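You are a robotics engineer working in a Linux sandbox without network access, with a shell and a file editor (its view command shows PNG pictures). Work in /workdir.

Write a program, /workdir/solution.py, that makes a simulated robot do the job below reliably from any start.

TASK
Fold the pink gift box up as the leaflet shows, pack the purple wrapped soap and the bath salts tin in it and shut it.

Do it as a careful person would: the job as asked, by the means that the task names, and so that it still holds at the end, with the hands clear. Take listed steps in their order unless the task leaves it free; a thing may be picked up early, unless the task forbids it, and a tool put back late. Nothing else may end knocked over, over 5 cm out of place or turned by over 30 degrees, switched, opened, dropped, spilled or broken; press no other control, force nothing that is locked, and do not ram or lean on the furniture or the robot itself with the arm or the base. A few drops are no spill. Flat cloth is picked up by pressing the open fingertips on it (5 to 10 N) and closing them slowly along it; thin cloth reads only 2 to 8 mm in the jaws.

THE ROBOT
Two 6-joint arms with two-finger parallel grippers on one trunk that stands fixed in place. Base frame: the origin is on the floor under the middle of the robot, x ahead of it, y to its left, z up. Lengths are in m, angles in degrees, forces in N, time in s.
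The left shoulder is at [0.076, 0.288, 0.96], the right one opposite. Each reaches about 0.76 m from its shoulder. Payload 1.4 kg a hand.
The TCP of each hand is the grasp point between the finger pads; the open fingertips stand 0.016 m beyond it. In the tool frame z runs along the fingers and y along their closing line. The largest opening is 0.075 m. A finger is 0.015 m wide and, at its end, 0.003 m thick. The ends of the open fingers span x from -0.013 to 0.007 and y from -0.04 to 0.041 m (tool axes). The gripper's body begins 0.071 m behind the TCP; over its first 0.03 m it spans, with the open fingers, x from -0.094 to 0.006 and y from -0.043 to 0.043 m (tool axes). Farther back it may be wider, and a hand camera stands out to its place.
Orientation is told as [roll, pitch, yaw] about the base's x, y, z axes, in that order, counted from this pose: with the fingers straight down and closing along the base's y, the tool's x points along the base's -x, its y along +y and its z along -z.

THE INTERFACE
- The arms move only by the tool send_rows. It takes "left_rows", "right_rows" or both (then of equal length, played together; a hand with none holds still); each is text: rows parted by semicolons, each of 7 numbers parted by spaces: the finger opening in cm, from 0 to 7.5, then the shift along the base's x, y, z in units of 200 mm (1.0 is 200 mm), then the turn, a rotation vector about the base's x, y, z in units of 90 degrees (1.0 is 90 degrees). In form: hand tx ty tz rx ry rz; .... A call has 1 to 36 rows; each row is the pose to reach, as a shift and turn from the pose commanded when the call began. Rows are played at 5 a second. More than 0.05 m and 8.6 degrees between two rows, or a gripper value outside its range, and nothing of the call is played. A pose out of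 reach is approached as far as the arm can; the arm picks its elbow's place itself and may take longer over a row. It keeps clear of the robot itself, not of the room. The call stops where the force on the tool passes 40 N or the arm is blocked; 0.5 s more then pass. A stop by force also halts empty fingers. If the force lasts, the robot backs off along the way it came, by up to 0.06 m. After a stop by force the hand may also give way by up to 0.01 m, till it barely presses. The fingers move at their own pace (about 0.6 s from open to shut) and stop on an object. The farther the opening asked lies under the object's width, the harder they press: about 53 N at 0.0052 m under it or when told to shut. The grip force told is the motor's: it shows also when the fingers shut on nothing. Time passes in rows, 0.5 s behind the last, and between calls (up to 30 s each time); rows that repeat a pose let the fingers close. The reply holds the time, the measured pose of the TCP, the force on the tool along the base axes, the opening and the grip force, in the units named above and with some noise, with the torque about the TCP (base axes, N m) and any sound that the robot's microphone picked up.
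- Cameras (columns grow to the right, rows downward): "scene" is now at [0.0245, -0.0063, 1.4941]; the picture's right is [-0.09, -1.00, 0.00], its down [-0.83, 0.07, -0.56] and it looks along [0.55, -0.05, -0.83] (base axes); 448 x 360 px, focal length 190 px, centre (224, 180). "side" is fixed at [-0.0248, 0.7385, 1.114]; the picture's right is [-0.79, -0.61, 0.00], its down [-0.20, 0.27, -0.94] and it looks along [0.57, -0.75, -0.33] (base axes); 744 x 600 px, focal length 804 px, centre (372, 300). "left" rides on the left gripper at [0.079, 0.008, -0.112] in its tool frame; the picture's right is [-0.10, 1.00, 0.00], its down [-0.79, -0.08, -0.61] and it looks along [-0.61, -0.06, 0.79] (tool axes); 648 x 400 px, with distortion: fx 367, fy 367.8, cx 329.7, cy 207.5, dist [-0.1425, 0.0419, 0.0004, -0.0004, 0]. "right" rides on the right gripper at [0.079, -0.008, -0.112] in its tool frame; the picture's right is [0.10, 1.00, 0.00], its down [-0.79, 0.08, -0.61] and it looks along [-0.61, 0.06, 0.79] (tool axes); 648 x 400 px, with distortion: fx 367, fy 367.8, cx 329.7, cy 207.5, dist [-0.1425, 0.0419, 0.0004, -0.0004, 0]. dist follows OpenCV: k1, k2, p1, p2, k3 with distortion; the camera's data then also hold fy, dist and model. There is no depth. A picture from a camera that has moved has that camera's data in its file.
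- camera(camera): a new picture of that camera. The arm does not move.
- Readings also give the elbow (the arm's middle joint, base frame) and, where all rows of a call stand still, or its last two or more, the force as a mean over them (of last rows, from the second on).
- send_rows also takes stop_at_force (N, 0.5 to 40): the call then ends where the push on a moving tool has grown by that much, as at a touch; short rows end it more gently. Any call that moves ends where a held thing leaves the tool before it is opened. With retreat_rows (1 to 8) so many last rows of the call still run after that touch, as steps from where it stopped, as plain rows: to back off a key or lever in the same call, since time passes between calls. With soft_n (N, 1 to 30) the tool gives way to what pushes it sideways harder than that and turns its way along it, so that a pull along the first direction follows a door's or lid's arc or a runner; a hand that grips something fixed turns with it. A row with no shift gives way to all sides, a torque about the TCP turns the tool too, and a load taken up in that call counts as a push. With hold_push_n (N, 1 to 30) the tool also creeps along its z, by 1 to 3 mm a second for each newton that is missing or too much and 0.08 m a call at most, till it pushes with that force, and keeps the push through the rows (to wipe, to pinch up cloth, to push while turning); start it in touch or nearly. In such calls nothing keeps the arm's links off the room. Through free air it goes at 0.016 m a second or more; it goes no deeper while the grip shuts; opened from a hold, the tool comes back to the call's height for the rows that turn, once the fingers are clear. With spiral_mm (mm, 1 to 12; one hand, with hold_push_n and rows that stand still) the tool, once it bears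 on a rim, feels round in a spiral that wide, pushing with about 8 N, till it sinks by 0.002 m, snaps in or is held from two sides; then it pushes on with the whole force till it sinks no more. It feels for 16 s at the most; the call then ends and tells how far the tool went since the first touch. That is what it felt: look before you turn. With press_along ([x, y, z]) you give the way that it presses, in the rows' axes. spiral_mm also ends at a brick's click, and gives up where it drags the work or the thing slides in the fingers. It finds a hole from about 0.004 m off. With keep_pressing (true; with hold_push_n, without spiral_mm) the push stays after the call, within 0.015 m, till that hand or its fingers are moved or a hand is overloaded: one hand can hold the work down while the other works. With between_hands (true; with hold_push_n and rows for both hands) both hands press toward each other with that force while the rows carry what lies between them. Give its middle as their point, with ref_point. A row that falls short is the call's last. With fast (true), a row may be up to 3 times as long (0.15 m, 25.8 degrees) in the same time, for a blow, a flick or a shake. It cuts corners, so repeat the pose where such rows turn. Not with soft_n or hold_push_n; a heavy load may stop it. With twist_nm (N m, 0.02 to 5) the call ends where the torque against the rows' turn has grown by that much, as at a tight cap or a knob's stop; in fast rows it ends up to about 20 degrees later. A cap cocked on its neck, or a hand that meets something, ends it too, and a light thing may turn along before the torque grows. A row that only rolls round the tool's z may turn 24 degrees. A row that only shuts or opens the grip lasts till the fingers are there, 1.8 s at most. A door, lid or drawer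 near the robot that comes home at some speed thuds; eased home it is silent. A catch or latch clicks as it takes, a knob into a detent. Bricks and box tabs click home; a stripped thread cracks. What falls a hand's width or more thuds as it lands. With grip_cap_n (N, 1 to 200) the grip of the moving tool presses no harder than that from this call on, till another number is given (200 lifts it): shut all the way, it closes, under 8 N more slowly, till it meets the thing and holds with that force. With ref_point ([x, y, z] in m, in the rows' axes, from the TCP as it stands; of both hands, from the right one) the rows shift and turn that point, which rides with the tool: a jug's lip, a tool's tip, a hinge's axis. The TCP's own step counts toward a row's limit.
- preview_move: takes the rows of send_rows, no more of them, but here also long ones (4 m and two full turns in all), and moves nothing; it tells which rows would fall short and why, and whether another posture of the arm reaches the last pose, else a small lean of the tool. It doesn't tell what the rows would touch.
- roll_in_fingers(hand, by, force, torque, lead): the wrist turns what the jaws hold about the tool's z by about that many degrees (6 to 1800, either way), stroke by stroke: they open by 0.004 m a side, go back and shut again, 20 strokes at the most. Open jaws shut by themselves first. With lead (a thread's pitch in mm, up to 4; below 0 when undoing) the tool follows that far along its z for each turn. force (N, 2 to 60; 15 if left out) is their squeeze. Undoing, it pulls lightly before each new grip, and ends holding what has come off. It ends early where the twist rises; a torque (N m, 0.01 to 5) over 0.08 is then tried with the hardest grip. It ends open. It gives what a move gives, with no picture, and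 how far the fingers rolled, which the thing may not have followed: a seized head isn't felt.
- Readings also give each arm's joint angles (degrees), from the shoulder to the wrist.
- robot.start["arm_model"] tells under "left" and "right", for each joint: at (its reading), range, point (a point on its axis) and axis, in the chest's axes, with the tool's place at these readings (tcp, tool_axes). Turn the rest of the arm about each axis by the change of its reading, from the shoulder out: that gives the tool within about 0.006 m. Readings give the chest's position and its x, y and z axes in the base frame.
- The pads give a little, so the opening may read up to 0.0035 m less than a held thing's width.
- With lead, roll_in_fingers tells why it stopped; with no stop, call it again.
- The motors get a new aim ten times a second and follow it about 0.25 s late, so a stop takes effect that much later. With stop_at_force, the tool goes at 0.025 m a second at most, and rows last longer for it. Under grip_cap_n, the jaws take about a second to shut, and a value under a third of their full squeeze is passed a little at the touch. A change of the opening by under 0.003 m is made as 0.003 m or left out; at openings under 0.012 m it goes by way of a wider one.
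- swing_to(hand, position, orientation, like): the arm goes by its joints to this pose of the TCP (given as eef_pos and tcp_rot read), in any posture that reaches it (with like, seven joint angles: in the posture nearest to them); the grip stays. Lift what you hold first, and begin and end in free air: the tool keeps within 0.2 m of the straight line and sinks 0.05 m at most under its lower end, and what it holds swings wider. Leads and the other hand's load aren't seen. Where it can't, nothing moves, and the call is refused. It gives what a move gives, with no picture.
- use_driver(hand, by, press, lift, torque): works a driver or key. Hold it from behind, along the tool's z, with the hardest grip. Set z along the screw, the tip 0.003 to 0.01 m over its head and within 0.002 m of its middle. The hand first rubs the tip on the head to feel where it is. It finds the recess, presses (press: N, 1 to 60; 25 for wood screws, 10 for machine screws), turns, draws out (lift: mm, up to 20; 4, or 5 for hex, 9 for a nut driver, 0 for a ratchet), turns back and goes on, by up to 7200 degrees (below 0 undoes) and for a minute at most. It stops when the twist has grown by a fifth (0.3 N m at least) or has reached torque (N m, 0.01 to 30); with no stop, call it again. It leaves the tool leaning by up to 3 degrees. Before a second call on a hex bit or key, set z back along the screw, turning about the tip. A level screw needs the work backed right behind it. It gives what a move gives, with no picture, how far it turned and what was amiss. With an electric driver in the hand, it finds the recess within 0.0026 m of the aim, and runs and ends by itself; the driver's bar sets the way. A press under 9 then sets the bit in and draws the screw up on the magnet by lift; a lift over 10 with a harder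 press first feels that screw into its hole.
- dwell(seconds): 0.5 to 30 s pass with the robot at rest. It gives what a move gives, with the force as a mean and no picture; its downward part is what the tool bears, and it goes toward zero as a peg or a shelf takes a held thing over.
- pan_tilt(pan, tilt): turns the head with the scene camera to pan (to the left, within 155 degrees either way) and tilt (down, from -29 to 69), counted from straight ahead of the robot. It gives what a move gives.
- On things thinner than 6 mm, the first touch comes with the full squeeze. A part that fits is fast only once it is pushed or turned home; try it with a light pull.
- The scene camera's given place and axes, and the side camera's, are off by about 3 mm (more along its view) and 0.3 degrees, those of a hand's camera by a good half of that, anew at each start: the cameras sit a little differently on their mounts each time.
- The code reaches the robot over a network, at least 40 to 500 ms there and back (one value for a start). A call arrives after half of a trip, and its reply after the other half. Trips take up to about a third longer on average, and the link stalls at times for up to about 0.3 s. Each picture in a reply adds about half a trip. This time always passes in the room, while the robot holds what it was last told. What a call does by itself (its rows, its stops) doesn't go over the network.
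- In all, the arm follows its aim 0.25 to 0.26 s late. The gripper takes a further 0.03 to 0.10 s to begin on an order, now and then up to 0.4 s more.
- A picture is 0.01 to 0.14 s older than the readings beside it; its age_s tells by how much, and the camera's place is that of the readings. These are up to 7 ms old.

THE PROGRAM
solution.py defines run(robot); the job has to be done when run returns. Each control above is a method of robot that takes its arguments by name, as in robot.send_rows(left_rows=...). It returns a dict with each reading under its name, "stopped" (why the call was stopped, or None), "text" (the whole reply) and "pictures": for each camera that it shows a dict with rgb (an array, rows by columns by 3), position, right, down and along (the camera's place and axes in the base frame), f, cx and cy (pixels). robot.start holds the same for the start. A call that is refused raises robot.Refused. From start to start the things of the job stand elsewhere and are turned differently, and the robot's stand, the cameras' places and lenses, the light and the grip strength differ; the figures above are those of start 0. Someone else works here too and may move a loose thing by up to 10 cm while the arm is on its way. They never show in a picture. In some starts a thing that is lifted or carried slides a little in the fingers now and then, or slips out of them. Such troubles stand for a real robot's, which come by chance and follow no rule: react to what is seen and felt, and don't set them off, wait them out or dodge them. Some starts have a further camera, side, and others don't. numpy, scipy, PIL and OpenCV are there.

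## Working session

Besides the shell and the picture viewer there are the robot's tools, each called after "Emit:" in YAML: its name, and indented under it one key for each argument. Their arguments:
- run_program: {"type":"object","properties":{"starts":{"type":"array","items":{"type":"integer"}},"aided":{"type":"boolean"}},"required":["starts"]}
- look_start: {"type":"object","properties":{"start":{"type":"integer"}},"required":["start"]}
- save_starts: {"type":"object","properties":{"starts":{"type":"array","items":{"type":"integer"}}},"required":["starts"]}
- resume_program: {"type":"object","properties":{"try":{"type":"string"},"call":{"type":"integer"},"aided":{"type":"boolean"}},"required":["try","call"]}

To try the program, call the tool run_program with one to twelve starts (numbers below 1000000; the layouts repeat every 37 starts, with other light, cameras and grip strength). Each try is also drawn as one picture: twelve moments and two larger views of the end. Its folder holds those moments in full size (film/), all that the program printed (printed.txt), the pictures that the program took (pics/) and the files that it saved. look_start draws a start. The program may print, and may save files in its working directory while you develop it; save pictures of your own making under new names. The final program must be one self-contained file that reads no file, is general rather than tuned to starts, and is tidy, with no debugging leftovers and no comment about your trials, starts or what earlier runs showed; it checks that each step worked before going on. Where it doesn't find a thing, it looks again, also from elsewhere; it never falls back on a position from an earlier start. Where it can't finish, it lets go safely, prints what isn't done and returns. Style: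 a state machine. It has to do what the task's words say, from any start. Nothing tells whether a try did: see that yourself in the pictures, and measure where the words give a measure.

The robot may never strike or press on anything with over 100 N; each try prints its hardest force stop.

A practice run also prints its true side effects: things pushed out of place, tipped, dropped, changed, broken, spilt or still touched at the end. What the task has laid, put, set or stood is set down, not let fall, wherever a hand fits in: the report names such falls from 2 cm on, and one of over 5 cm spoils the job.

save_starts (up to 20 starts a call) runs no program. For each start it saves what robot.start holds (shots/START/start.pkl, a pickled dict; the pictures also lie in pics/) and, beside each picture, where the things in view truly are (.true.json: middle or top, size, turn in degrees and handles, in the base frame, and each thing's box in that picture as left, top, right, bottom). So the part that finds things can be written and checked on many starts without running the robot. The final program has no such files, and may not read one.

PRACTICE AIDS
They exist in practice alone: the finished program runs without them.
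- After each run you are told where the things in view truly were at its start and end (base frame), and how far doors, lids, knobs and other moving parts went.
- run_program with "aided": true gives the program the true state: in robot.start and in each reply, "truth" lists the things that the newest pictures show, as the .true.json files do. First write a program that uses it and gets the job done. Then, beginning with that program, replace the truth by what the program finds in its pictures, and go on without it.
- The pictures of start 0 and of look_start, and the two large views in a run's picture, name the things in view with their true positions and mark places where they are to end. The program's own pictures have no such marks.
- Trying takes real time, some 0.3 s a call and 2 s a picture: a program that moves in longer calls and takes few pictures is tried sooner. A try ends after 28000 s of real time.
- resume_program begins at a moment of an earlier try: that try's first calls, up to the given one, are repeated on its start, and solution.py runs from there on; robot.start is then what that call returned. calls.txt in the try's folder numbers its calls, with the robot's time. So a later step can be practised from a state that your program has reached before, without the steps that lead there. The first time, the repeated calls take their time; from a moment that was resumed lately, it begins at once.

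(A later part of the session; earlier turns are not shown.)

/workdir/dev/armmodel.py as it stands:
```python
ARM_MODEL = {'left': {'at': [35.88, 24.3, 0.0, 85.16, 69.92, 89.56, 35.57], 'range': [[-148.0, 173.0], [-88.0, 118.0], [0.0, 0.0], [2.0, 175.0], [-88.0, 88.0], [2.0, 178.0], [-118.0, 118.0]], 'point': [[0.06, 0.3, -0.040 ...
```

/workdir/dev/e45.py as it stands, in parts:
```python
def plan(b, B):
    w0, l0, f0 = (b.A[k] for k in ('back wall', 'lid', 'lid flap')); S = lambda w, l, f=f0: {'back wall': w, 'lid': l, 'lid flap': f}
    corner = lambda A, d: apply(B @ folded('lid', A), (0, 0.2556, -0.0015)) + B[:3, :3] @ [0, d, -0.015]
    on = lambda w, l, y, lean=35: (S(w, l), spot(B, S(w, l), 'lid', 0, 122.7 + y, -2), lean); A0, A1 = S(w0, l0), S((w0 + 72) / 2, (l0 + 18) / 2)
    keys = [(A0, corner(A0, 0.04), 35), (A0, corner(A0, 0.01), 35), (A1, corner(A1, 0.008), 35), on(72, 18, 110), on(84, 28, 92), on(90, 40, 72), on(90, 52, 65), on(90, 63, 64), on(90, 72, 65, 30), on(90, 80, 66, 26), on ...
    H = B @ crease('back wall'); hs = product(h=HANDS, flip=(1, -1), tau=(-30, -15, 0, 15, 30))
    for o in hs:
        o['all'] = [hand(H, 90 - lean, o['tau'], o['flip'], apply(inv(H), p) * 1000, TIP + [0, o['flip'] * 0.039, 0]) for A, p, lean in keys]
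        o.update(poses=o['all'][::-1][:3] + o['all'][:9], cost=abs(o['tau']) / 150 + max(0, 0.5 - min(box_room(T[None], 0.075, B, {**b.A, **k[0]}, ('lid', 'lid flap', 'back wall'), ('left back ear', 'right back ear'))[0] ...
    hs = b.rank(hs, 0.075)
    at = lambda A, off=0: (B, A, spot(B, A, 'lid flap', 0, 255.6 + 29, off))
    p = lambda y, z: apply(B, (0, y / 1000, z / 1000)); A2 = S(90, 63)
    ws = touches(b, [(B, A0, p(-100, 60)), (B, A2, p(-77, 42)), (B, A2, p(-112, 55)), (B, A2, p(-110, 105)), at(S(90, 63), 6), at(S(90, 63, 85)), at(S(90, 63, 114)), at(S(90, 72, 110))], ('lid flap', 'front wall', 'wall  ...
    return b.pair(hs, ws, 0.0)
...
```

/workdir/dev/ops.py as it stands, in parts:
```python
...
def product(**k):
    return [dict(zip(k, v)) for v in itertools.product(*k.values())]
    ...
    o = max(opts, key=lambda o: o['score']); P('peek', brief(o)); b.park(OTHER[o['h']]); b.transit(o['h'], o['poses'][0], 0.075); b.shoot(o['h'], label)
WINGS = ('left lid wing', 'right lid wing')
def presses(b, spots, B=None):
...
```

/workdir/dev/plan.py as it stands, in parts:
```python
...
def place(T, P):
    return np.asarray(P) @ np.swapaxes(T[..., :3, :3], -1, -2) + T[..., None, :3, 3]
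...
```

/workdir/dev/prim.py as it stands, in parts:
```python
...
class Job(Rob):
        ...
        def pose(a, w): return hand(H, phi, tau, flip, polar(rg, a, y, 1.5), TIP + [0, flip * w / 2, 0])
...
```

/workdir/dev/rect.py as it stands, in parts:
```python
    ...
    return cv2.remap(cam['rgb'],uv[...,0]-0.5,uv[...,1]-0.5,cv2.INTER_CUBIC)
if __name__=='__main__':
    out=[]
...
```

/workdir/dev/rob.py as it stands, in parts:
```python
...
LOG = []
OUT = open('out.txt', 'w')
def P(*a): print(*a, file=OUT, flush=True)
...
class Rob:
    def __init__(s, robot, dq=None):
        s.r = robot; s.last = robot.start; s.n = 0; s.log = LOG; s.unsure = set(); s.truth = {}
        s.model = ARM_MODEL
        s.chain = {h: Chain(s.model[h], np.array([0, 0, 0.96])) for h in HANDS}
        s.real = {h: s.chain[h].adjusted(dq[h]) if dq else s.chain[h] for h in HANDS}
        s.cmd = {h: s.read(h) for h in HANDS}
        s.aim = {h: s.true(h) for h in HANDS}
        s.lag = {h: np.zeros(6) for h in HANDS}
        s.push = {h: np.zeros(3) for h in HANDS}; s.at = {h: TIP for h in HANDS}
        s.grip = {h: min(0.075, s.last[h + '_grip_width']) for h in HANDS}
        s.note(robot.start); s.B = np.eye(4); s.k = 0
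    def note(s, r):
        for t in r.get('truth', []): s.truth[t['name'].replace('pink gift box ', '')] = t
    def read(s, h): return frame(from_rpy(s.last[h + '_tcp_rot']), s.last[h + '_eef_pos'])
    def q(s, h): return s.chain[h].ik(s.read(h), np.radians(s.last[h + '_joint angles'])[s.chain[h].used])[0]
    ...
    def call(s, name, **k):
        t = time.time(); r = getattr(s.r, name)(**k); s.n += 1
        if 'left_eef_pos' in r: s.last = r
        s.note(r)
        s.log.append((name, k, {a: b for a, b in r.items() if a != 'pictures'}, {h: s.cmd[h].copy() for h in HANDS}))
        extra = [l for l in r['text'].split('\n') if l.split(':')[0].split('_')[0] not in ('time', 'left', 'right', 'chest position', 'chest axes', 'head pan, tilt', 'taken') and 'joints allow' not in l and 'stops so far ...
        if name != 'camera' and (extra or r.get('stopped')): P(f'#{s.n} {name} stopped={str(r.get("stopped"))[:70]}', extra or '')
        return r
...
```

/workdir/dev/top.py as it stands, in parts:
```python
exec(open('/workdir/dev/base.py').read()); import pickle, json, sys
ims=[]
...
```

View /workdir/view/a.png

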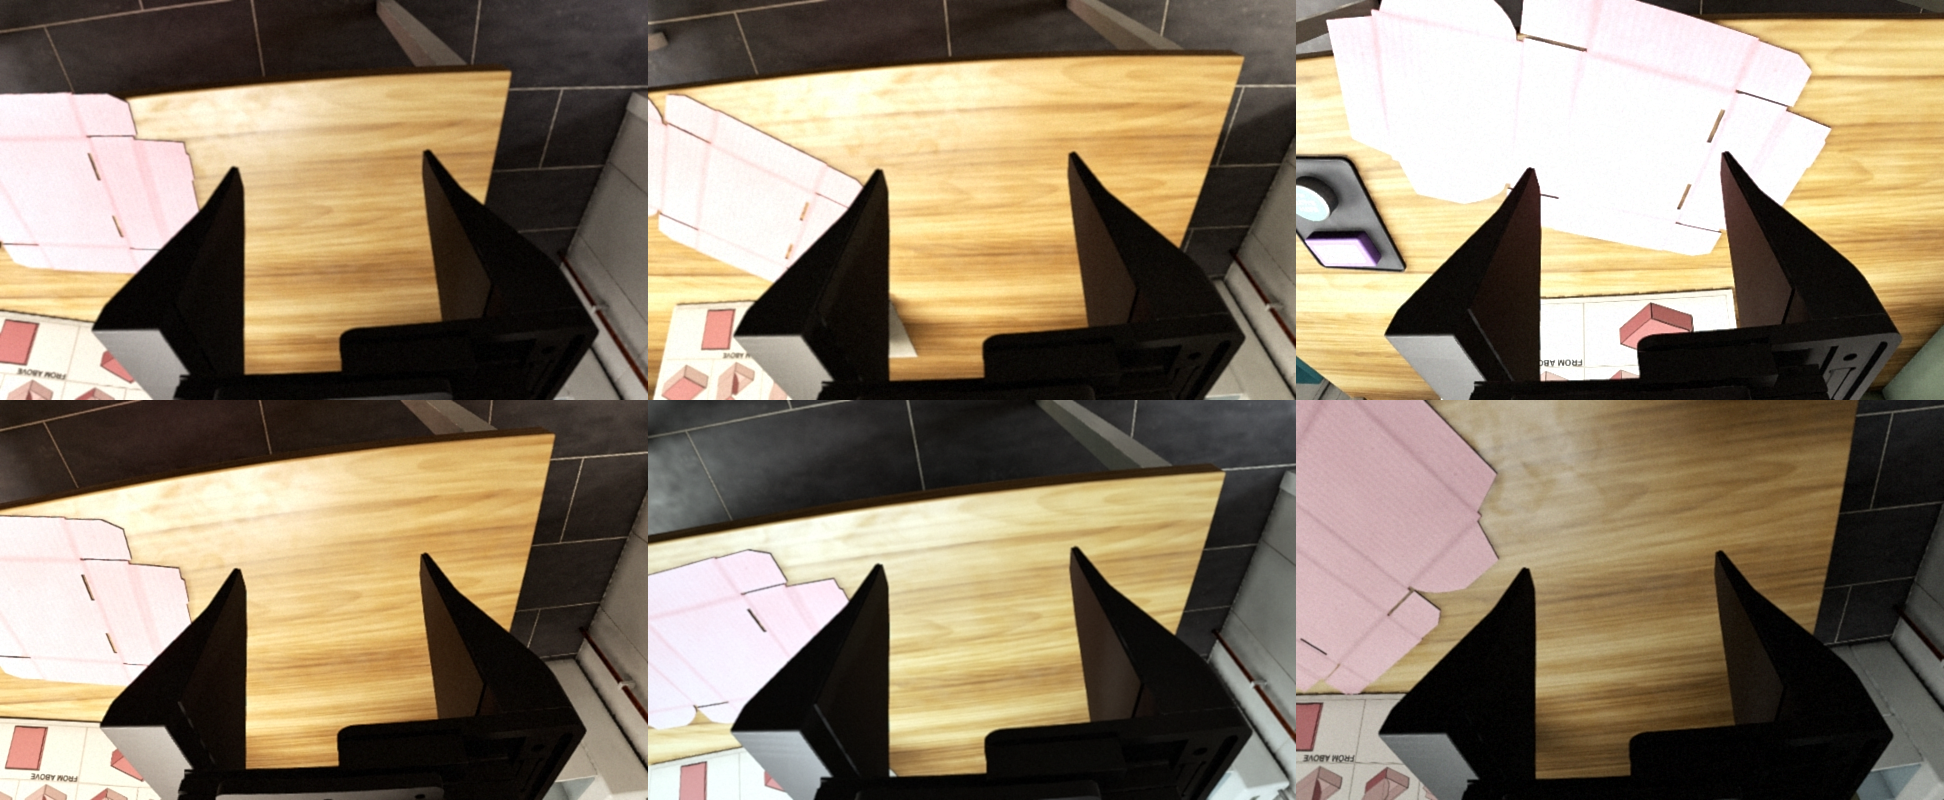

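```bash
mkdir -p /workdir/src; cd /workdir; cat > src/10_geometry.py <<'E'
"""Folds the pink gift box as its leaflet shows, packs the soap and the tin in it and shuts it.

The box is tracked as a tree of hinged panels that is fitted to the hand cameras' pictures. The same
pictures calibrate the arms. A state machine works on the first goal of the leaflet that the tracked
box does not meet, and looks again after every step.

Base-frame lengths are in m. Places on the card are in mm, and hinge angles are in degrees.
"""
import copy
import functools
import itertools
import re
from types import SimpleNamespace

import cv2
import numpy as np
from scipy.optimize import least_squares
from scipy.spatial import cKDTree
from scipy.spatial.transform import Rotation

HANDS = ('left', 'right')
OTHER = {'left': 'right', 'right': 'left'}
EX, EY, EZ = np.eye(3)
NONE = np.zeros(3)
DOWN = np.diag([-1.0, 1.0, -1.0])
TABLE = 0.72
MM = 0.001


class Setback(Exception):
    """A step cannot go on as planned."""


# ---------------------------------------------------------------- geometry

def unit(v):
    return np.asarray(v, float) / np.linalg.norm(v)


def turn(vector):
    return cv2.Rodrigues(np.asarray(vector, float))[0]


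def rotvec(R):
    return Rotation.from_matrix(R).as_rotvec()


def frame(R=np.eye(3), p=NONE):
    T = np.eye(4)
    T[:3, :3], T[:3, 3] = R, p
    return T


def shift(p):
    return frame(p=p)


def inv(T):
    return frame(T[:3, :3].T, -T[:3, :3].T @ T[:3, 3])


def apply(T, points):
    """Points carried by one pose, or by each of many."""
    points = np.asarray(points, float)
    if T.ndim == 2:
        return points @ T[:3, :3].T + T[:3, 3]
    return points @ np.swapaxes(T[:, :3, :3], 1, 2) + T[:, None, :3, 3]


def about(point, vector):
    R = turn(vector)
    return frame(R, point - R @ point)


def gap(A, B):
    """Shift and turn that take the pose B to A."""
    return np.r_[A[:3, 3] - B[:3, 3], rotvec(A[:3, :3] @ B[:3, :3].T)]


def square(axes):
    u, _, vt = np.linalg.svd(np.array(axes, float).T)
    return u @ vt


def from_rpy(angles):
    return Rotation.from_euler('xyz', angles, degrees=True).as_matrix() @ DOWN


def to_rpy(R):
    return Rotation.from_matrix(R @ DOWN).as_euler('xyz', degrees=True)


def lying(x, y, yaw, z=TABLE + 1.5 * MM):
    return frame(turn(EZ * np.radians(yaw)), (x, y, z))


def heading(T):
    return np.degrees(np.arctan2(T[1, 0], T[0, 0]))


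def wrapped(degrees):
    return (degrees + 180) % 360 - 180


def way(degrees):
    """A direction in a plane, as a complex number."""
    return np.exp(1j * np.radians(degrees))


def choices(**values):
    return [SimpleNamespace(**dict(zip(values, v))) for v in itertools.product(*values.values())]


class Block:
    """A cuboid obstacle."""

    def __init__(self, pose, low, high):
        low, high = np.array(low, float), np.array(high, float)
        self.pose, self.half = pose @ shift((low + high) / 2), (high - low) / 2
        self.into = inv(self.pose)

    def distance(self, points):
        d = np.abs(apply(self.into, points)) - self.half
        return np.linalg.norm(np.maximum(d, 0), axis=-1) + np.minimum(d.max(-1), 0)

    def corners(self):
        return apply(self.pose, np.array(list(itertools.product((-1, 1), repeat=3))) * self.half)


E
cat > src/20_card.py <<'E'
# ---------------------------------------------------------------- the card

def mirrored(points):
    return [(-x, y) for x, y in reversed(points)]


def both_halves(points):
    return points + mirrored(points)


def layout():
    """Per panel: parent, a point of its crease, the way out from there and its outline, in the flat blank.

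    The origin is the middle of the base; the lid lies toward +y. The base and the back wall both turn
    on their common crease, which always rests on the table.
    """
    panels = {
        'base': (None, (0, 71.5), (0, -1), both_halves([(81.5, -71.5), (81.5, 71.5)])),
        'front wall': ('base', (0, -71.5), (0, -1), both_halves([(81.5, -122.6), (81.5, -71.5)])),
        'wall top': ('front wall', (0, -122.6), (0, -1), both_halves([(78, -129.3), (78.5, -122.6)])),
        'inner wall': ('wall top', (0, -129.3), (0, -1), both_halves([(76, -178.5), (78, -129.3)])),
        'back wall': (None, (0, 71.5), (0, 1), both_halves([(81, 71.5), (81, 122.7)])),
        'lid': ('back wall', (0, 122.7), (0, 1), both_halves([(77.1, 122.7), (77.1, 255.6)])),
        'flap': ('lid', (0, 255.6), (0, 1), both_halves([(72, 255.6), (61, 298)]))}
    for name, sign in (('right', 1), ('left', -1)):
        own, side = list if sign > 0 else mirrored, name + ' side'
        panels[side] = ('base', (81.5 * sign, 0), (sign, 0),
                        own([(81.5, -68.2), (132.7, -68.2), (132.7, 68.2), (81.5, 68.2)]))
        panels[name + ' front ear'] = (side, (107.8 * sign, -68.2), (0, -1), own(
            [(84.3, -68.2), (84.3, -126.5), (121, -126.5), (131.3, -106.5), (131.3, -68.2)]))
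        panels[name + ' back ear'] = (side, (107.8 * sign, 68.2), (0, 1), own(
            [(131.3, 68.2), (131.3, 106), (121, 126.5), (84.3, 126.5), (84.3, 68.2)]))
        panels[name + ' wing'] = ('lid', (77.1 * sign, 205), (sign, 0), own(
            [(77.1, 128.5), (86, 131), (100, 144), (120.5, 176), (120.5, 233), (77.1, 248)]))
    return panels


LAYOUT = layout()
PANELS = list(LAYOUT)
SIDES = ('left side', 'right side')
FRONT_EARS = ('left front ear', 'right front ear')
BACK_EARS = ('left back ear', 'right back ear')
FRONT = ('front wall', 'wall top', 'inner wall')
WINGS = ('left wing', 'right wing')
HALF_CARD = 1.5


def parent(name):
    return LAYOUT[name][0]


def family(name):
    """A panel and all that hang on it."""
    return {name}.union(*(family(k) for k in PANELS if parent(k) == name))


def crease(name):
    """Frame of a crease in the flat blank: x outward, y along the crease, z up."""
    _, point, out, _ = LAYOUT[name]
    out = np.r_[out, 0.0]
    return frame(np.array([out, np.cross(EZ, out), EZ]).T, np.r_[point, 0] * MM)


def bend(degrees):
    return frame(turn(-EY * np.radians(degrees)))


CREASES = {name: crease(name) for name in PANELS}
CARRIES = np.array([[k in family(j) for j in PANELS] for k in PANELS])


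def card_shape():
    """Points along the panels' rims, and the planes that bound each panel as a solid."""
    rim = SimpleNamespace(point=[], out=[], panel=[], length=[])
    planes, is_cut = np.zeros((len(PANELS), 8, 4)), np.zeros((len(PANELS), 8), bool)
    for k, name in enumerate(PANELS):
        corners = np.c_[LAYOUT[name][3], np.zeros(len(LAYOUT[name][3]))] * MM
        creases = [inv(CREASES[j]) for j in PANELS if j == name or parent(j) == name]
        planes[k], planes[k, 1] = (0, 0, 1, HALF_CARD * MM), (0, 0, -1, HALF_CARD * MM)
        for i, (a, b) in enumerate(zip(corners, np.roll(corners, -1, 0))):
            length, out = np.linalg.norm(b - a), np.cross(unit(b - a), EZ)
            planes[k, 2 + i] = np.r_[out, out @ a]
            is_cut[k, 2 + i] = all(np.abs(apply(C, [a, b])[:, 0]).max() > 0.1 * MM for C in creases)
            count = max(1, round(length / 0.007))
            for t in (np.arange(count) + 0.5) / count:
                for values, value in zip(vars(rim).values(), (a + (b - a) * t, out, k, length / count)):
                    values.append(value)
    return SimpleNamespace(**{k: np.array(v) for k, v in vars(rim).items()}), planes, is_cut


RIM, PLANES, IS_CUT = card_shape()


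class Box:
    """Where the card lies on the table, and the angles of its hinges."""

    def __init__(self, place, angle=None):
        self.place, self.angle = place, angle or dict.fromkeys(PANELS, 0.0)

    def at(self, place):
        return Box(place, self.angle)

    def bent(self, angles):
        return Box(self.place, {**self.angle, **angles})

    @functools.cached_property
    def frames(self):
        """Per panel, the pose that takes the flat blank's points to where they are."""
        frames = {None: self.place}
        for name, C in CREASES.items():
            frames[name] = frames[parent(name)] @ C @ bend(self.angle[name]) @ inv(C)
        return frames

    @functools.cached_property
    def stack(self):
        return np.array([self.frames[name] for name in PANELS])

    @functools.cached_property
    def rim(self):
        T = self.stack[RIM.panel]
        return np.einsum('nij,nj->ni', T[:, :3, :3], RIM.point) + T[:, :3, 3]

    def hinge(self, name):
        return self.frames[parent(name)] @ CREASES[name]

    def point(self, x, y, z, name=None):
        return apply(self.frames[name], np.array([x, y, z]) * MM)

    def behind(self, name, x, y, off=0):
        """Middle of the shut fingertips when they stand off mm from a panel's outer face."""
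        return self.point(x, y, -4.5 - off, name)

    def block(self, name):
        outline = np.array(LAYOUT[name][3])
        return Block(self.frames[name], np.r_[outline.min(0), -HALF_CARD] * MM, np.r_[outline.max(0), HALF_CARD] * MM)

    def cast(self, eye, rays):
        """Per ray: the inverse of its length to the card (0 for a miss), and whether it meets a pink face."""
        normals = np.einsum('kij,kpj->kpi', self.stack[:, :3, :3], PLANES[..., :3])
        height = PLANES[..., 3] + np.einsum('kpi,ki->kp', normals, self.stack[:, :3, 3] - eye)
        slopes = (normals / (height + 1e-9)[..., None]).astype(np.float32)
        rays = np.ascontiguousarray(rays.T, np.float32)
        near, pink = np.zeros(rays.shape[1], np.float32), np.zeros(rays.shape[1], bool)
        for slope, facing, cut in zip(slopes, height < 0, IS_CUT):
            s = slope @ rays
            enter = s[facing].min(0, initial=1e3)
            hit = (enter > s[~facing].max(0, initial=0)) & (enter > near)
            near[hit] = enter[hit]
            pink[hit] = s[facing & cut][:, hit].min(0, initial=2e3) > enter[hit]
        return near, pink


E
cat > src/30_vision.py <<'E'
# ---------------------------------------------------------------- fitting the card to pictures

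class View:
    """A picture freed of its lens distortion, with the pose that its camera is believed to have."""

    def __init__(self, picture, pose):
        rgb, self.pose, self.f = picture['rgb'], pose, picture['f']
        centre = np.array([picture['cx'], picture['cy']]) - 0.5
        lens = np.array([[self.f, 0, centre[0]], [0, picture.get('fy', self.f), centre[1]], [0, 0, 1]])
        border = np.array([48, 24]) * ('dist' in picture)
        self.centre, self.size = centre + border, np.array(rgb.shape[1::-1]) + 2 * border
        plain = np.array([[self.f, 0, self.centre[0]], [0, self.f, self.centre[1]], [0, 0, 1]])
        maps = cv2.initUndistortRectifyMap(lens, np.array(picture.get('dist', np.zeros(5)), float), None, plain,
                                           tuple(map(int, self.size)), cv2.CV_32FC1)
        self.rgb = cv2.remap(rgb, *maps, cv2.INTER_LINEAR, borderMode=cv2.BORDER_REPLICATE)
        self.clear = cv2.remap(np.pad(np.ones(np.subtract(rgb.shape[:2], 6), np.uint8), 3), *maps, cv2.INTER_NEAREST)
        r, g, b = self.colours(0.7)
        # Where the light burns the card out it is white, not pink.
        self.pink = np.clip(r + b - 2 * g + 0.8 * np.maximum(b - 205, 0) - 0.5 * np.maximum(60 - r, 0), -25, 70)

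    def colours(self, blur):
        return cv2.split(cv2.GaussianBlur(self.rgb.astype(np.float32), (0, 0), blur))

    def project(self, points):
        """Pixels and depths."""
        p = apply(inv(self.pose), points)
        return p[..., :2] / np.maximum(p[..., 2:], 0.01) * self.f + self.centre, p[..., 2]

    def rays(self, pixels):
        return np.c_[(pixels - self.centre) / self.f, np.ones(len(pixels))] @ self.pose[:3, :3].T

    def on_level(self, pixels, z):
        rays = self.rays(pixels)
        return self.pose[:3, 3] + rays * ((z - self.pose[2, 3]) / np.minimum(rays[:, 2:], -1e-3))

    @staticmethod
    def read(image, pixels):
        rows = np.asarray(pixels, np.float32).reshape(-1, pixels.shape[-2], 2)
        if not rows.size:
            return np.zeros(pixels.shape[:-1], image.dtype)
        parts = [cv2.remap(image, rows[i:i + 30000], None, cv2.INTER_LINEAR) for i in range(0, len(rows), 30000)]
        return np.concatenate(parts).reshape(pixels.shape[:-1])

    def hide(self, points, margin=5):
        """Leaves out the part of the picture that a convex thing with these points covers."""
        pixels, depth = self.project(points)
        if (depth > 0.02).sum() > 2:
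            hull = cv2.convexHull(np.clip(pixels[depth > 0.02], -3000, 3000).astype(np.int32))
            cv2.fillConvexPoly(self.clear, hull, 0)
            cv2.polylines(self.clear, [hull], True, 0, 2 * margin)

    def edges(self, box, every=1):
        """The rim points at which this view should see pink end, each with the way out of the pink."""
        eye, R = self.pose[:3, 3], box.stack[RIM.panel[::every], :3, :3]
        up, out = np.r_[R[:, :, 2], -R[:, :, 2]], np.tile(np.einsum('nij,nj->ni', R, RIM.out[::every]), (2, 1))
        points = np.tile(box.rim[::every], (2, 1)) + up * HALF_CARD * MM
        pixels, depth = self.project(points)
        facing = np.maximum(np.sum(up * (eye - points), 1), np.sum(out * (eye - points), 1)) > 0
        i = np.flatnonzero(facing & (depth > 0.04) & (self.read(self.clear, pixels) > 0))
        along = self.project(points[i] + MM * np.cross(up[i], out[i]))[0] - pixels[i]
        scale = np.linalg.norm(along, axis=1) + 1e-9
        across = along[:, ::-1] * [1, -1] / scale[:, None]
        near, pink = (v.reshape(2, -1) for v in box.cast(eye, self.rays(np.r_[pixels[i] - across, pixels[i] + across])))
        keep = (pink[0] != pink[1]) & (near.max(0) * (depth[i] - 0.004) < 1) & (scale * depth[i] > 0.25 * MM * self.f)
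        i, across = i[keep], (across * np.where(pink[:1].T, 1, -1))[keep]
        return SimpleNamespace(point=points[i], pixel=pixels[i], depth=depth[i], across=across,
                               panel=np.tile(RIM.panel[::every], 2)[i],
                               length=np.tile(RIM.length[::every], 2)[i] * scale[keep] * every / MM)

    def steps(self, edges, reach):
        """Offsets across the edges, and by how much the pink drops at each."""
        offsets = np.arange(-reach - 1.5, reach + 1.51, 0.5)
        line = edges.pixel[:, None] + offsets[:, None] * edges.across[:, None]
        along = edges.across[:, None, ::-1] * [1, -1]
        pink = np.mean([self.read(self.pink, line + t * along) for t in (-4, -2, 0, 2, 4)], 0)
        seen = self.read(self.clear, line)
        drop = (pink[:, :-6] + pink[:, 1:-5] - pink[:, 5:-1] - pink[:, 6:]) / 2
        return offsets[3:-3], drop * seen[:, :-6] * seen[:, 6:]

    @functools.cached_property
    def odds(self):
        """From -1 where there is no card to 1 where there is."""
        return np.clip((cv2.GaussianBlur(self.pink, (0, 0), 1.2) - 17) / 12, -1, 1) * self.clear

    def agreement(self, box, every=2):
        """Pixels of the card's edges that the picture bears out, less those that it does not, plus pink covered."""
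        edges = self.edges(box, every)
        offsets, drop = self.steps(edges, 2.5)
        found = (np.minimum(drop / 28, 1) * (1 - (offsets / 4) ** 2)).max(1, initial=0)
        grid = np.mgrid[4:self.size[0]:8, 4:self.size[1]:8].reshape(2, -1).T
        grid = grid[self.clear[grid[:, 1], grid[:, 0]] > 0]
        pink = box.cast(self.pose[:3, 3], self.rays(grid))[1]
        return edges.length @ (found - 0.4) + 2.5 * self.odds[grid[pink, 1], grid[pink, 0]].sum()


def search(views, images, points, weights, place, reach, swing, step=0.012, turn_step=8.0):
    """The place near a given one at which the weighted points gather the most of the images."""
    x, y, yaw = *place[:2, 3], heading(place)
    for _ in range(3):
        xs, ys, yaws = (c + np.arange(-np.ceil(r / s), np.ceil(r / s) + 1) * s for c, r, s in (
            (x, np.ravel(reach)[0], step), (y, np.ravel(reach)[-1], step), (yaw, swing, turn_step)))
        spots = np.array([(a, b, 0) for a in xs for b in ys])[:, None]
        scores = np.array([sum(view.read(image, view.project(apply(lying(0, 0, a, place[2, 3]), points) + spots)[0])
                               for view, image in zip(views, images)) @ weights for a in yaws])
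        i, j = np.unravel_index(scores.argmax(), scores.shape)
        x, y, yaw = *spots[j, 0, :2], yaws[i]
        reach, swing, step, turn_step = step, min(swing, turn_step), step / 3, turn_step / 3
    return lying(x, y, yaw, place[2, 3]), scores.max() / np.abs(weights).sum()


def relocate(views, box, reach, swing, skip=()):
    """Finds the box, folded as it is, after it has moved."""
    keep = ~np.isin(RIM.panel, [PANELS.index(name) for name in skip])
    inward = np.einsum('nij,nj->ni', box.stack[RIM.panel, :3, :3], RIM.out) * 0.004
    points = apply(inv(box.place), (box.rim - inward)[keep])[::3]
    images = [np.minimum(view.odds, 2 * view.odds) for view in views]
    return box.at(search(views, images, points, np.ones(len(points)), box.place, reach, swing, 0.01, 6.0)[0])


def refine(views, box, slide, hinges, wobble, reaches=(10, 5, 3)):
    """Fits the box's place, its hinges and the views' poses to the edges in the views.

    slide (m), hinges (degrees per panel) and wobble (m and degrees) say how far these may be off.
    The result holds the box, corrected copies of the views, the share of edges found and each hinge's doubt.
    """
    views, own = [copy.copy(view) for view in views], 3 + len(PANELS)
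    spread = np.r_[slide, slide, slide / 0.15, np.radians([hinges[name] for name in PANELS]),
                   np.tile(np.repeat([wobble[0], np.radians(wobble[1])], 3), len(views))]
    prior, total = np.diag(spread ** -2.0), np.zeros(len(spread))
    for reach in reaches:
        H = np.array([box.hinge(name) for name in PANELS])
        rows, drops, panels = [], [], []
        for v, view in enumerate(views):
            e = view.edges(box)
            offsets, drop = view.steps(e, reach)
            slope = np.c_[e.across * view.f, -np.sum(e.across * (e.pixel - view.centre), 1)] / e.depth[:, None]
            slope = slope @ view.pose[:3, :3].T
            J = np.zeros((len(slope), len(spread)))
            J[:, :2], J[:, 2] = slope[:, :2], np.cross(e.point - box.place[:3, 3], slope)[:, 2]
            moments = np.cross(e.point[:, None] - H[:, :3, 3], slope[:, None])
            J[:, 3:own] = -np.einsum('nki,ki->nk', moments, H[:, :3, 1]) * CARRIES[e.panel]
            J[:, own + 6 * v:own + 6 * v + 6] = -np.c_[slope, np.cross(e.point - view.pose[:3, 3], slope)]
            rows.append(J), drops.append(drop), panels.append(e.panel)
        J, drop, panels, step = np.vstack(rows), np.vstack(drops), np.concatenate(panels), np.zeros(len(spread))
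        peak = np.pad((drop[:, 1:-1] >= drop[:, :-2]) & (drop[:, 1:-1] > drop[:, 2:]), ((0, 0), (1, 1)))
        strength, each = peak * np.clip(drop / 25 - 0.25, 0, 1), np.arange(len(drop))
        for window in np.geomspace(reach, max(0.8, reach / 4), 6):
            match = strength / (1 + ((offsets - (J @ step)[:, None]) / window) ** 2) ** 2
            j = np.clip(match.argmax(1), 1, len(offsets) - 2)
            a, b, c = (drop[each, j + d] for d in (-1, 0, 1))
            target = offsets[j] + 0.5 * np.clip(0.5 * (a - c) / np.minimum(a - 2 * b + c, -1e-6), -1, 1)
            weighted = J.T * match[each, j] / (1.5 * window) ** 2
            normal = weighted @ J + prior
            step = np.linalg.solve(normal, weighted @ target - prior @ total)
        total += step
        box = Box(lying(*box.place[:2, 3] + step[:2], heading(box.place) + np.degrees(step[2])),
                  {name: box.angle[name] + d for name, d in zip(PANELS, np.degrees(step[3:own]))})
        for view, d in zip(views, step[own:].reshape(-1, 6)):
            view.pose = shift(d[:3]) @ about(view.pose[:3, 3], d[3:]) @ view.pose
    found = (strength[each, j] > 0.2) & (np.abs(target - J @ step) < 1.3)
    doubt = np.degrees(np.sqrt(np.diag(np.linalg.inv(normal))[3:own]))
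    return SimpleNamespace(box=box, views=views, count=found.sum(), share=found.sum() / max(len(found), 1),
                           doubt=dict(zip(PANELS, doubt)))


def scan(views, box, name, low, high):
    """The box with one hinge at the angle that agrees best with the views."""
    trials = [box.bent({name: angle}) for angle in np.arange(low, high + 1, 3.0)]
    return max(trials, key=lambda trial: sum(view.agreement(trial) for view in views))


E
cat > src/15_arm.py <<'E'
# ---------------------------------------------------------------- the arms' shape

TIP = np.array([0, 0, 0.016])
# Along a finger: z, least x, greatest x and thickness, in the tool frame.
FINGER = np.array([(-71, -94, 8, 29), (-65, -90, 8, 27), (-52, -60, 8, 23), (-40, -38, 8, 19), (-30, -28, 7.5, 16),
                   (-20, -20, 7, 13), (-10, -15, 6.5, 10), (0, -11, 6, 7), (8, -8, 5.5, 5), (16, -5, 5, 3)]) * MM
TRUNK = Block(np.eye(4), (-0.2, -0.15, 0.3), (0.125, 0.15, 1.5))


@functools.lru_cache(64)
def hand_parts(opening):
    """Points on the two fingers, the gripper's body, its motor and its camera, in the tool frame."""
    finger = np.array([(x, y, z) for z, x0, x1, thick in FINGER[1:]
                       for x in np.linspace(x0, x1, 2 + int((x1 - x0) / 0.022))
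                       for y in (opening / 2, min(opening / 2 + thick, 0.05))])
    body = [(x, y, z) for x in (-94, -69, -44, -19, 6) for y in (-44, -22, 0, 22, 44) for z in (-71, -92)]
    motor = [(-44 + 30 * d.real, 30 * d.imag, z) for d in way(np.arange(8) * 45) for z in (-120, -150, -175, -197)]
    camera = [(82 + x, y, -122 + z) for x, z in ((-20, 0), (20, 0), (0, 20), (0, -20)) for y in (-22, 22)]
    camera += [(x, 0, -126) for x in (0, 20, 40)]
    return finger, finger * [1, -1, 1], np.array(body) * MM, np.array(motor) * MM, np.array(camera) * MM


def hand_distance(points, opening):
    """Roughly how far points in the tool frame lie outside the hand."""
    x, y, z = points[..., 0], np.abs(points[..., 1]), points[..., 2]
    x0, x1, thick = (np.interp(z, FINGER[:, 0], column) for column in FINGER.T[1:])
    fingers = [(x0 - x) * np.interp(z, (-0.05, -0.02), (0.5, 0.9)), x - x1, opening / 2 - y,
               y - np.minimum(opening / 2 + thick, 0.05), z - 0.016, -0.075 - z]
    body = [np.abs(x + 0.044) - 0.05, y - 0.044, np.abs(z + 0.083) - 0.012]
    motor = [np.hypot(x + 0.044, y) - 0.03, np.abs(z + 0.145) - 0.052]
    camera = [np.abs(x - 0.082) - 0.02, y - 0.022, np.abs(z + 0.122) - 0.02]
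    return functools.reduce(np.minimum, [functools.reduce(np.maximum, part) for part in (fingers, body, motor, camera)])


class Chain:
    """Kinematics of one arm."""

    def __init__(self, model, chest):
        self.used = [i for i, (low, high) in enumerate(model['range']) if high > low]
        self.zero = np.radians(model['at'])[self.used]
        self.low, self.high = np.radians(model['range'])[self.used].T
        self.point = np.array(model['point'])[self.used] + chest
        self.axis = np.array([unit(model['axis'][i]) for i in self.used])
        self.tool = frame(square(model['tool_axes']), np.add(model['tcp'], chest))

    def adjusted(self, offsets, moved):
        """The chain with offsets on its joints' readings, and moved as a whole."""
        chain = copy.copy(self)
        chain.zero, chain.tool = self.zero - offsets, moved @ self.tool
        chain.point, chain.axis = apply(moved, self.point), self.axis @ moved[:3, :3].T
        return chain

    def links(self, joints):
        """For many postures, how each link has moved from where the model has it."""
        T, links = np.eye(4), []
        for point, axis, angle in zip(self.point, self.axis, (np.atleast_2d(joints) - self.zero).T[..., None, None]):
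            K, M = np.cross(np.eye(3), axis), np.tile(np.eye(4), (len(angle), 1, 1))
            M[:, :3, :3] += np.sin(angle) * K + (1 - np.cos(angle)) * (K @ K)
            M[:, :3, 3] = point - M[:, :3, :3] @ point
            T = T @ M
            links.append(T)
        return links

    def poses(self, joints):
        return self.links(joints)[-1] @ self.tool

    def jacobian(self, joints):
        links = np.array(self.links(joints))[:, 0]
        axes = np.einsum('kij,kj->ki', links[:, :3, :3], self.axis)
        points = np.einsum('kij,kj->ki', links[:, :3, :3], self.point) + links[:, :3, 3]
        return np.c_[np.cross(axes, (links[-1] @ self.tool)[:3, 3] - points), axes].T

    def wrist(self):
        return self.point[5] + self.axis[5] * ((self.point[4] - self.point[5]) @ self.axis[5])

    def solve(self, poses):
        """Joint angles for many poses, and how far (m) each is out of reach."""
        def signed(a, b, axis):
            return np.arctan2(np.sum(np.cross(a, b) * axis, -1), np.sum(a * b, -1))

        sign, (_, side0, _, _, fifth0, sixth0) = np.sign(self.axis[0, 2]), self.axis
        up = self.axis[0] * sign
        out0 = np.cross(side0, up)
        p = (np.r_[self.point[1:4], [self.wrist()]] - self.point[0]) @ (out0 + 1j * up)
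        M = np.asarray(poses) @ inv(self.tool)
        R = M[:, :3, :3]
        wrist, sixth = R @ self.wrist() + M[:, :3, 3] - self.point[0], R @ sixth0
        pan = np.arctan2(wrist @ side0, wrist @ out0)[:, None]
        out, side = np.cos(pan) * out0 + np.sin(pan) * side0, np.cos(pan) * side0 - np.sin(pan) * out0
        fifth = np.cross(side, sixth) * np.sign(np.cross(side0, sixth0) @ fifth0)
        fifth /= np.linalg.norm(fifth, axis=1)[:, None] + 1e-12
        pitch = (np.sum(fifth * out, 1) + 1j * fifth @ up) / (fifth0 @ (out0 + 1j * up))
        span = np.sum(wrist * out, 1) + 1j * wrist @ up - (p[3] - p[2]) * pitch - p[0]
        a, b, c = abs(p[1] - p[0]), abs(p[2] - p[1]), abs(span)
        elbow = span / c * a * np.exp(1j * np.arccos(np.clip((a * a + c * c - b * b) / (2 * a * c), -1, 1)))
        upper, fore = elbow / (p[1] - p[0]), (span - elbow) / (p[2] - p[1])
        joints = self.zero + np.c_[pan * sign, -np.angle(upper), -np.angle(fore / upper), -np.angle(pitch / fore),
                                   signed(np.cross(fifth, side), sixth, fifth)
                                   - signed(np.cross(fifth0, side0), sixth0, fifth0), signed(fifth, R @ fifth0, sixth)]
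        middle = (self.low + self.high) / 2
        return (joints - middle + np.pi) % (2 * np.pi) - np.pi + middle, np.maximum(c - a - b, 0)

    def ease(self, poses):
        """Joint angles for many poses, and how far they are from their limits: 1 is ample, below 0 is too near."""
        joints, short = self.solve(poses)
        low = np.degrees(joints - self.low) - [0, 0, 20, 0, 15, 0]
        high = np.degrees(self.high - joints) - [0, 0, 15, 0, 15, 0]
        return joints, np.minimum(low, high).min(1) / 10 - 100 * short

    def body(self, joints, opening):
        """Points of the hand, then centres of spheres along the wrist and the forearm; with their radii."""
        links, hand, wrist = self.links(joints), np.vstack(hand_parts(opening)), self.wrist()
        out = unit(self.point[4] - wrist)
        points = np.concatenate([apply(links[5] @ self.tool, hand),
                                 apply(links[3], [wrist + out * 0.035, wrist + out * 0.06]),
                                 apply(links[2], np.linspace(self.point[2], self.point[3], 6))], 1)
        return points, np.r_[np.zeros(len(hand)), 0.033, 0.033, [0.038] * 5, 0.045]


E
cat > dev/lib.py <<'E'
import glob, pickle, json, sys, time, os
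for _f in sorted(glob.glob('/workdir/src/[1-8]*.py')): exec(compile(open(_f).read(), _f, 'exec'))
np.set_printoptions(precision=3, suppress=True, linewidth=200)
def fm(v): return ','.join(str(int(round(x))) for x in v)
def overlay(view, box=None, z=1, pts=None, base=None):
    im = (view.rgb[..., ::-1] if base is None else base).copy(); im[view.clear == 0] = im[view.clear == 0] // 2 + [60, 30, 0]
    im = cv2.resize(im, None, fx=z, fy=z, interpolation=cv2.INTER_CUBIC)
    if box is not None:
        e = view.edges(box); off, drop = view.steps(e, 1.5); ok = drop.max(1, initial=0) > 11
        for u, o in zip(e.pixel, ok): cv2.circle(im, tuple(int(x * 8) for x in (u + 0.5) * z - 0.5), 9, (0, 170, 0) if o else (255, 0, 0), -1, cv2.LINE_AA, 3)
    if pts is not None:
        for u in view.project(pts)[0]: cv2.circle(im, tuple(int(x * 8) for x in (u + 0.5) * z - 0.5), 9, (0, 0, 255), -1, cv2.LINE_AA, 3)
    return im
def sheet(ims, cols, width=1800, name='a'):
    w = width // cols; h = int(w * ims[0].shape[0] / ims[0].shape[1]); ims = [cv2.resize(i, (w, h), interpolation=cv2.INTER_AREA) for i in ims]
    while len(ims) % cols: ims.append(ims[0] * 0)
    cv2.imwrite(f'/workdir/view/{name}.png', np.vstack([np.hstack(ims[i:i + cols]) for i in range(0, len(ims), cols)]))
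def short(n): return n.replace('pink gift box ', '').replace('lid wing', 'wing').replace('lid flap', 'flap')
def angles(A): return ' '.join(f"{''.join(w[0] for w in k.split()) if ' ' in k else k}={v:.0f}" for k, v in A.items() if abs(v) > 1.5)
E
cat > dev/v1.py <<'E'
exec(open('/workdir/dev/lib.py').read()); exec(open('/workdir/dev/armmodel.py').read())
old = {}; exec(open('/workdir/dev/base.py').read() + open('/workdir/dev/rob.py').read().replace("open('out.txt', 'w')", 'None'), old)
ims = []; SETS = []
for run in ('064', '065', '063', '066'):
    log = pickle.load(open(f'/workdir/runs/{run}_start0/log.pkl', 'rb')); T = {}; views = []
    for n, k, r, c in log:
        for t in r.get('truth', []): T[short(t['name'])] = t
        if n == 'camera' and k['camera'] in HANDS:
            h = k['camera']; st = r['state']; ch = Chain(ARM_MODEL[h], np.array([0, 0, 0.96])); x = old['DQ0'][h]
            read = frame(from_rpy(st[h + '_tcp_rot']), st[h + '_eef_pos']); q = ch.solve([read])[0][0]; p = r['pic']
            mount = inv(read) @ frame(square([p['right'], p['down'], p['along']]), p['position'])
            tool = ch.adjusted(x[:6], frame(turn(x[15:18]), x[12:15])).poses(q)[0]
            v = View(p, tool @ frame(turn(x[9:12]), x[6:9]) @ mount)
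            for part in hand_parts(st[h + '_grip_width'])[:3]: v.hide(apply(tool, part))
            views.append(v)
    A = {k: T[k]['now'] if k in T else 0.0 for k in PANELS}; t = T['pink gift box']
    if run == '066': A.update({k: 90 for k in A if k not in T and k != 'base'})
    box = Box(lying(*t['centre'][:2], t['yaw']), A)
    if t['tilt']:
        box = box.bent({'base': A['back wall'], 'back wall': 0}); box = box.at(shift(np.r_[(t['centre'] - box.point(0, 0, 0, 'base'))[:2], 0]) @ box.place)
    SETS.append((box, views))
if __name__ == '__main__' and sys.argv[0].endswith('v1.py'):
  for box, views in SETS:
    t0 = time.time(); r = refine(views, box, 0.004, dict.fromkeys(PANELS, 3.0), (0.0015, 0.4))
    print(round(time.time() - t0, 2), r.count, round(r.share, 2), gap(r.box.place, box.place) * 1000, '\n  true', angles(box.angle), '\n  fit ', angles(r.box.angle), '\n  doubt', np.array(list(r.doubt.values())).round(1))
    for a, b in zip(views, r.views): print('   ', (gap(b.pose, a.pose) * np.repeat([1000, 57.3], 3)).round(1))
    t0 = time.time(); views[0].agreement(box); print(time.time() - t0)
    ims += [overlay(r.views[i], r.box) for i in ((0, 3, 5) if len(views) > 3 else (0, 1, 2))]
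  sheet(ims, 3, 2000)
E
python3 dev/v1.py
```

```text
0.04 830 0.83 [-0.7434 -0.1729  0.      0.      0.     -1.1272] 
  true rs=67 rfe=80 rbe=80 ls=74 lfe=76 lbe=80 
  fit  rs=67 rfe=80 rbe=80 ls=75 lfe=77 lbe=81 lw=-3 
  doubt [0.2 0.9 2.3 2.3 0.7 0.9 0.7 0.5 0.3 0.5 0.6 0.2 0.3 0.4 0.9]
    [0.7 1.7 0.9 0.  0.2 0.2]
    [ 0.9  1.7  0.1 -0.   0.   0.2]
    [-0.   0.5  0.3 -0.1  0.4 -0. ]
    [ 0.  -1.9  0.7 -0.3 -0.1 -0.1]
    [-0.2 -0.7 -0.7  0.  -0.   0.4]
    [-1.2 -1.3 -2.3 -0.2 -0.3 -0.1]
0.0028078556060791016
0.03 609 0.77 [ 0.1545 -0.9766  0.      0.      0.     -6.73  ] 
  true base=40 fw=90 wt=83 iw=96 lid=4 flap=31 rs=89 rbe=85 rw=88 ls=89 lfe=90 lbe=85 lw=96 
  fit  base=41 fw=91 wt=82 iw=96 lid=3 flap=30 rs=89 rbe=85 rw=89 ls=89 lfe=89 lbe=85 lw=96 
  doubt [0.2 0.4 3.  3.  0.7 0.9 2.3 0.4 3.  0.4 0.5 0.2 3.  0.4 0.5]
    [0.1 0.9 0.9 0.2 0.1 0.2]
    [0.2 1.1 0.  0.2 0.1 0.1]
    [-0.6  0.3 -0.   0.   0.1 -0.1]
    [ 0.3 -0.7  0.4 -0.3 -0.1 -0.2]
    [-0.3  0.1  1.6 -0.1  0.4  0.2]
    [ 0.4 -1.5 -0.9 -0.3  0.1 -0.2]
0.002490520477294922
0.04 704 0.81 [-0.3914 -0.72    0.      0.      0.     -2.3584] 
  true fw=90 wt=83 iw=96 bw=36 lid=5 flap=53 rs=89 rfe=90 rbe=84 rw=88 ls=89 lfe=90 lbe=85 lw=96 
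  fit  fw=90 wt=82 iw=96 bw=37 lid=4 flap=54 rs=89 rfe=90 rbe=84 rw=90 ls=89 lfe=90 lbe=85 lw=96 
  doubt [0.2 0.4 2.9 3.  0.5 0.7 0.6 0.4 3.  0.3 0.7 0.2 3.  0.3 0.3]
    [0.5 1.8 1.5 0.1 0.1 0. ]
    [ 0.5  1.5  0.6  0.2 -0.   0.1]
    [-0.4 -0.1  1.4  0.3  0.1 -0.1]
    [ 0.3 -1.5  0.8 -0.4 -0.1  0. ]
    [-1.3 -0.5 -0.3 -0.1 -0.   0.3]
    [ 0.3 -1.1 -0.5 -0.3 -0.1 -0.1]
0.002763509750366211
0.02 254 0.81 [ 0.8016 -0.3981  0.      0.      0.      2.3929] 
  true fw=90 wt=83 iw=96 bw=88 lid=95 flap=85 rs=90 rfe=90 rbe=90 rw=88 ls=90 lfe=90 lbe=90 lw=95 
  fit  fw=90 wt=83 iw=96 bw=89 lid=95 flap=85 rs=88 rfe=90 rbe=90 rw=88 ls=91 lfe=90 lbe=90 lw=95 
  doubt [0.4 0.5 3.  3.  0.7 2.5 3.  0.6 3.  3.  3.  0.4 3.  3.  3. ]
    [ 0.1  1.4  0.8  0.2 -0.1  0.2]
    [ 0.6 -0.7 -0.7 -0.3 -0.1 -0.2]
    [-0.9 -0.6 -0.5 -0.3  0.   0.1]
0.0024874210357666016
```

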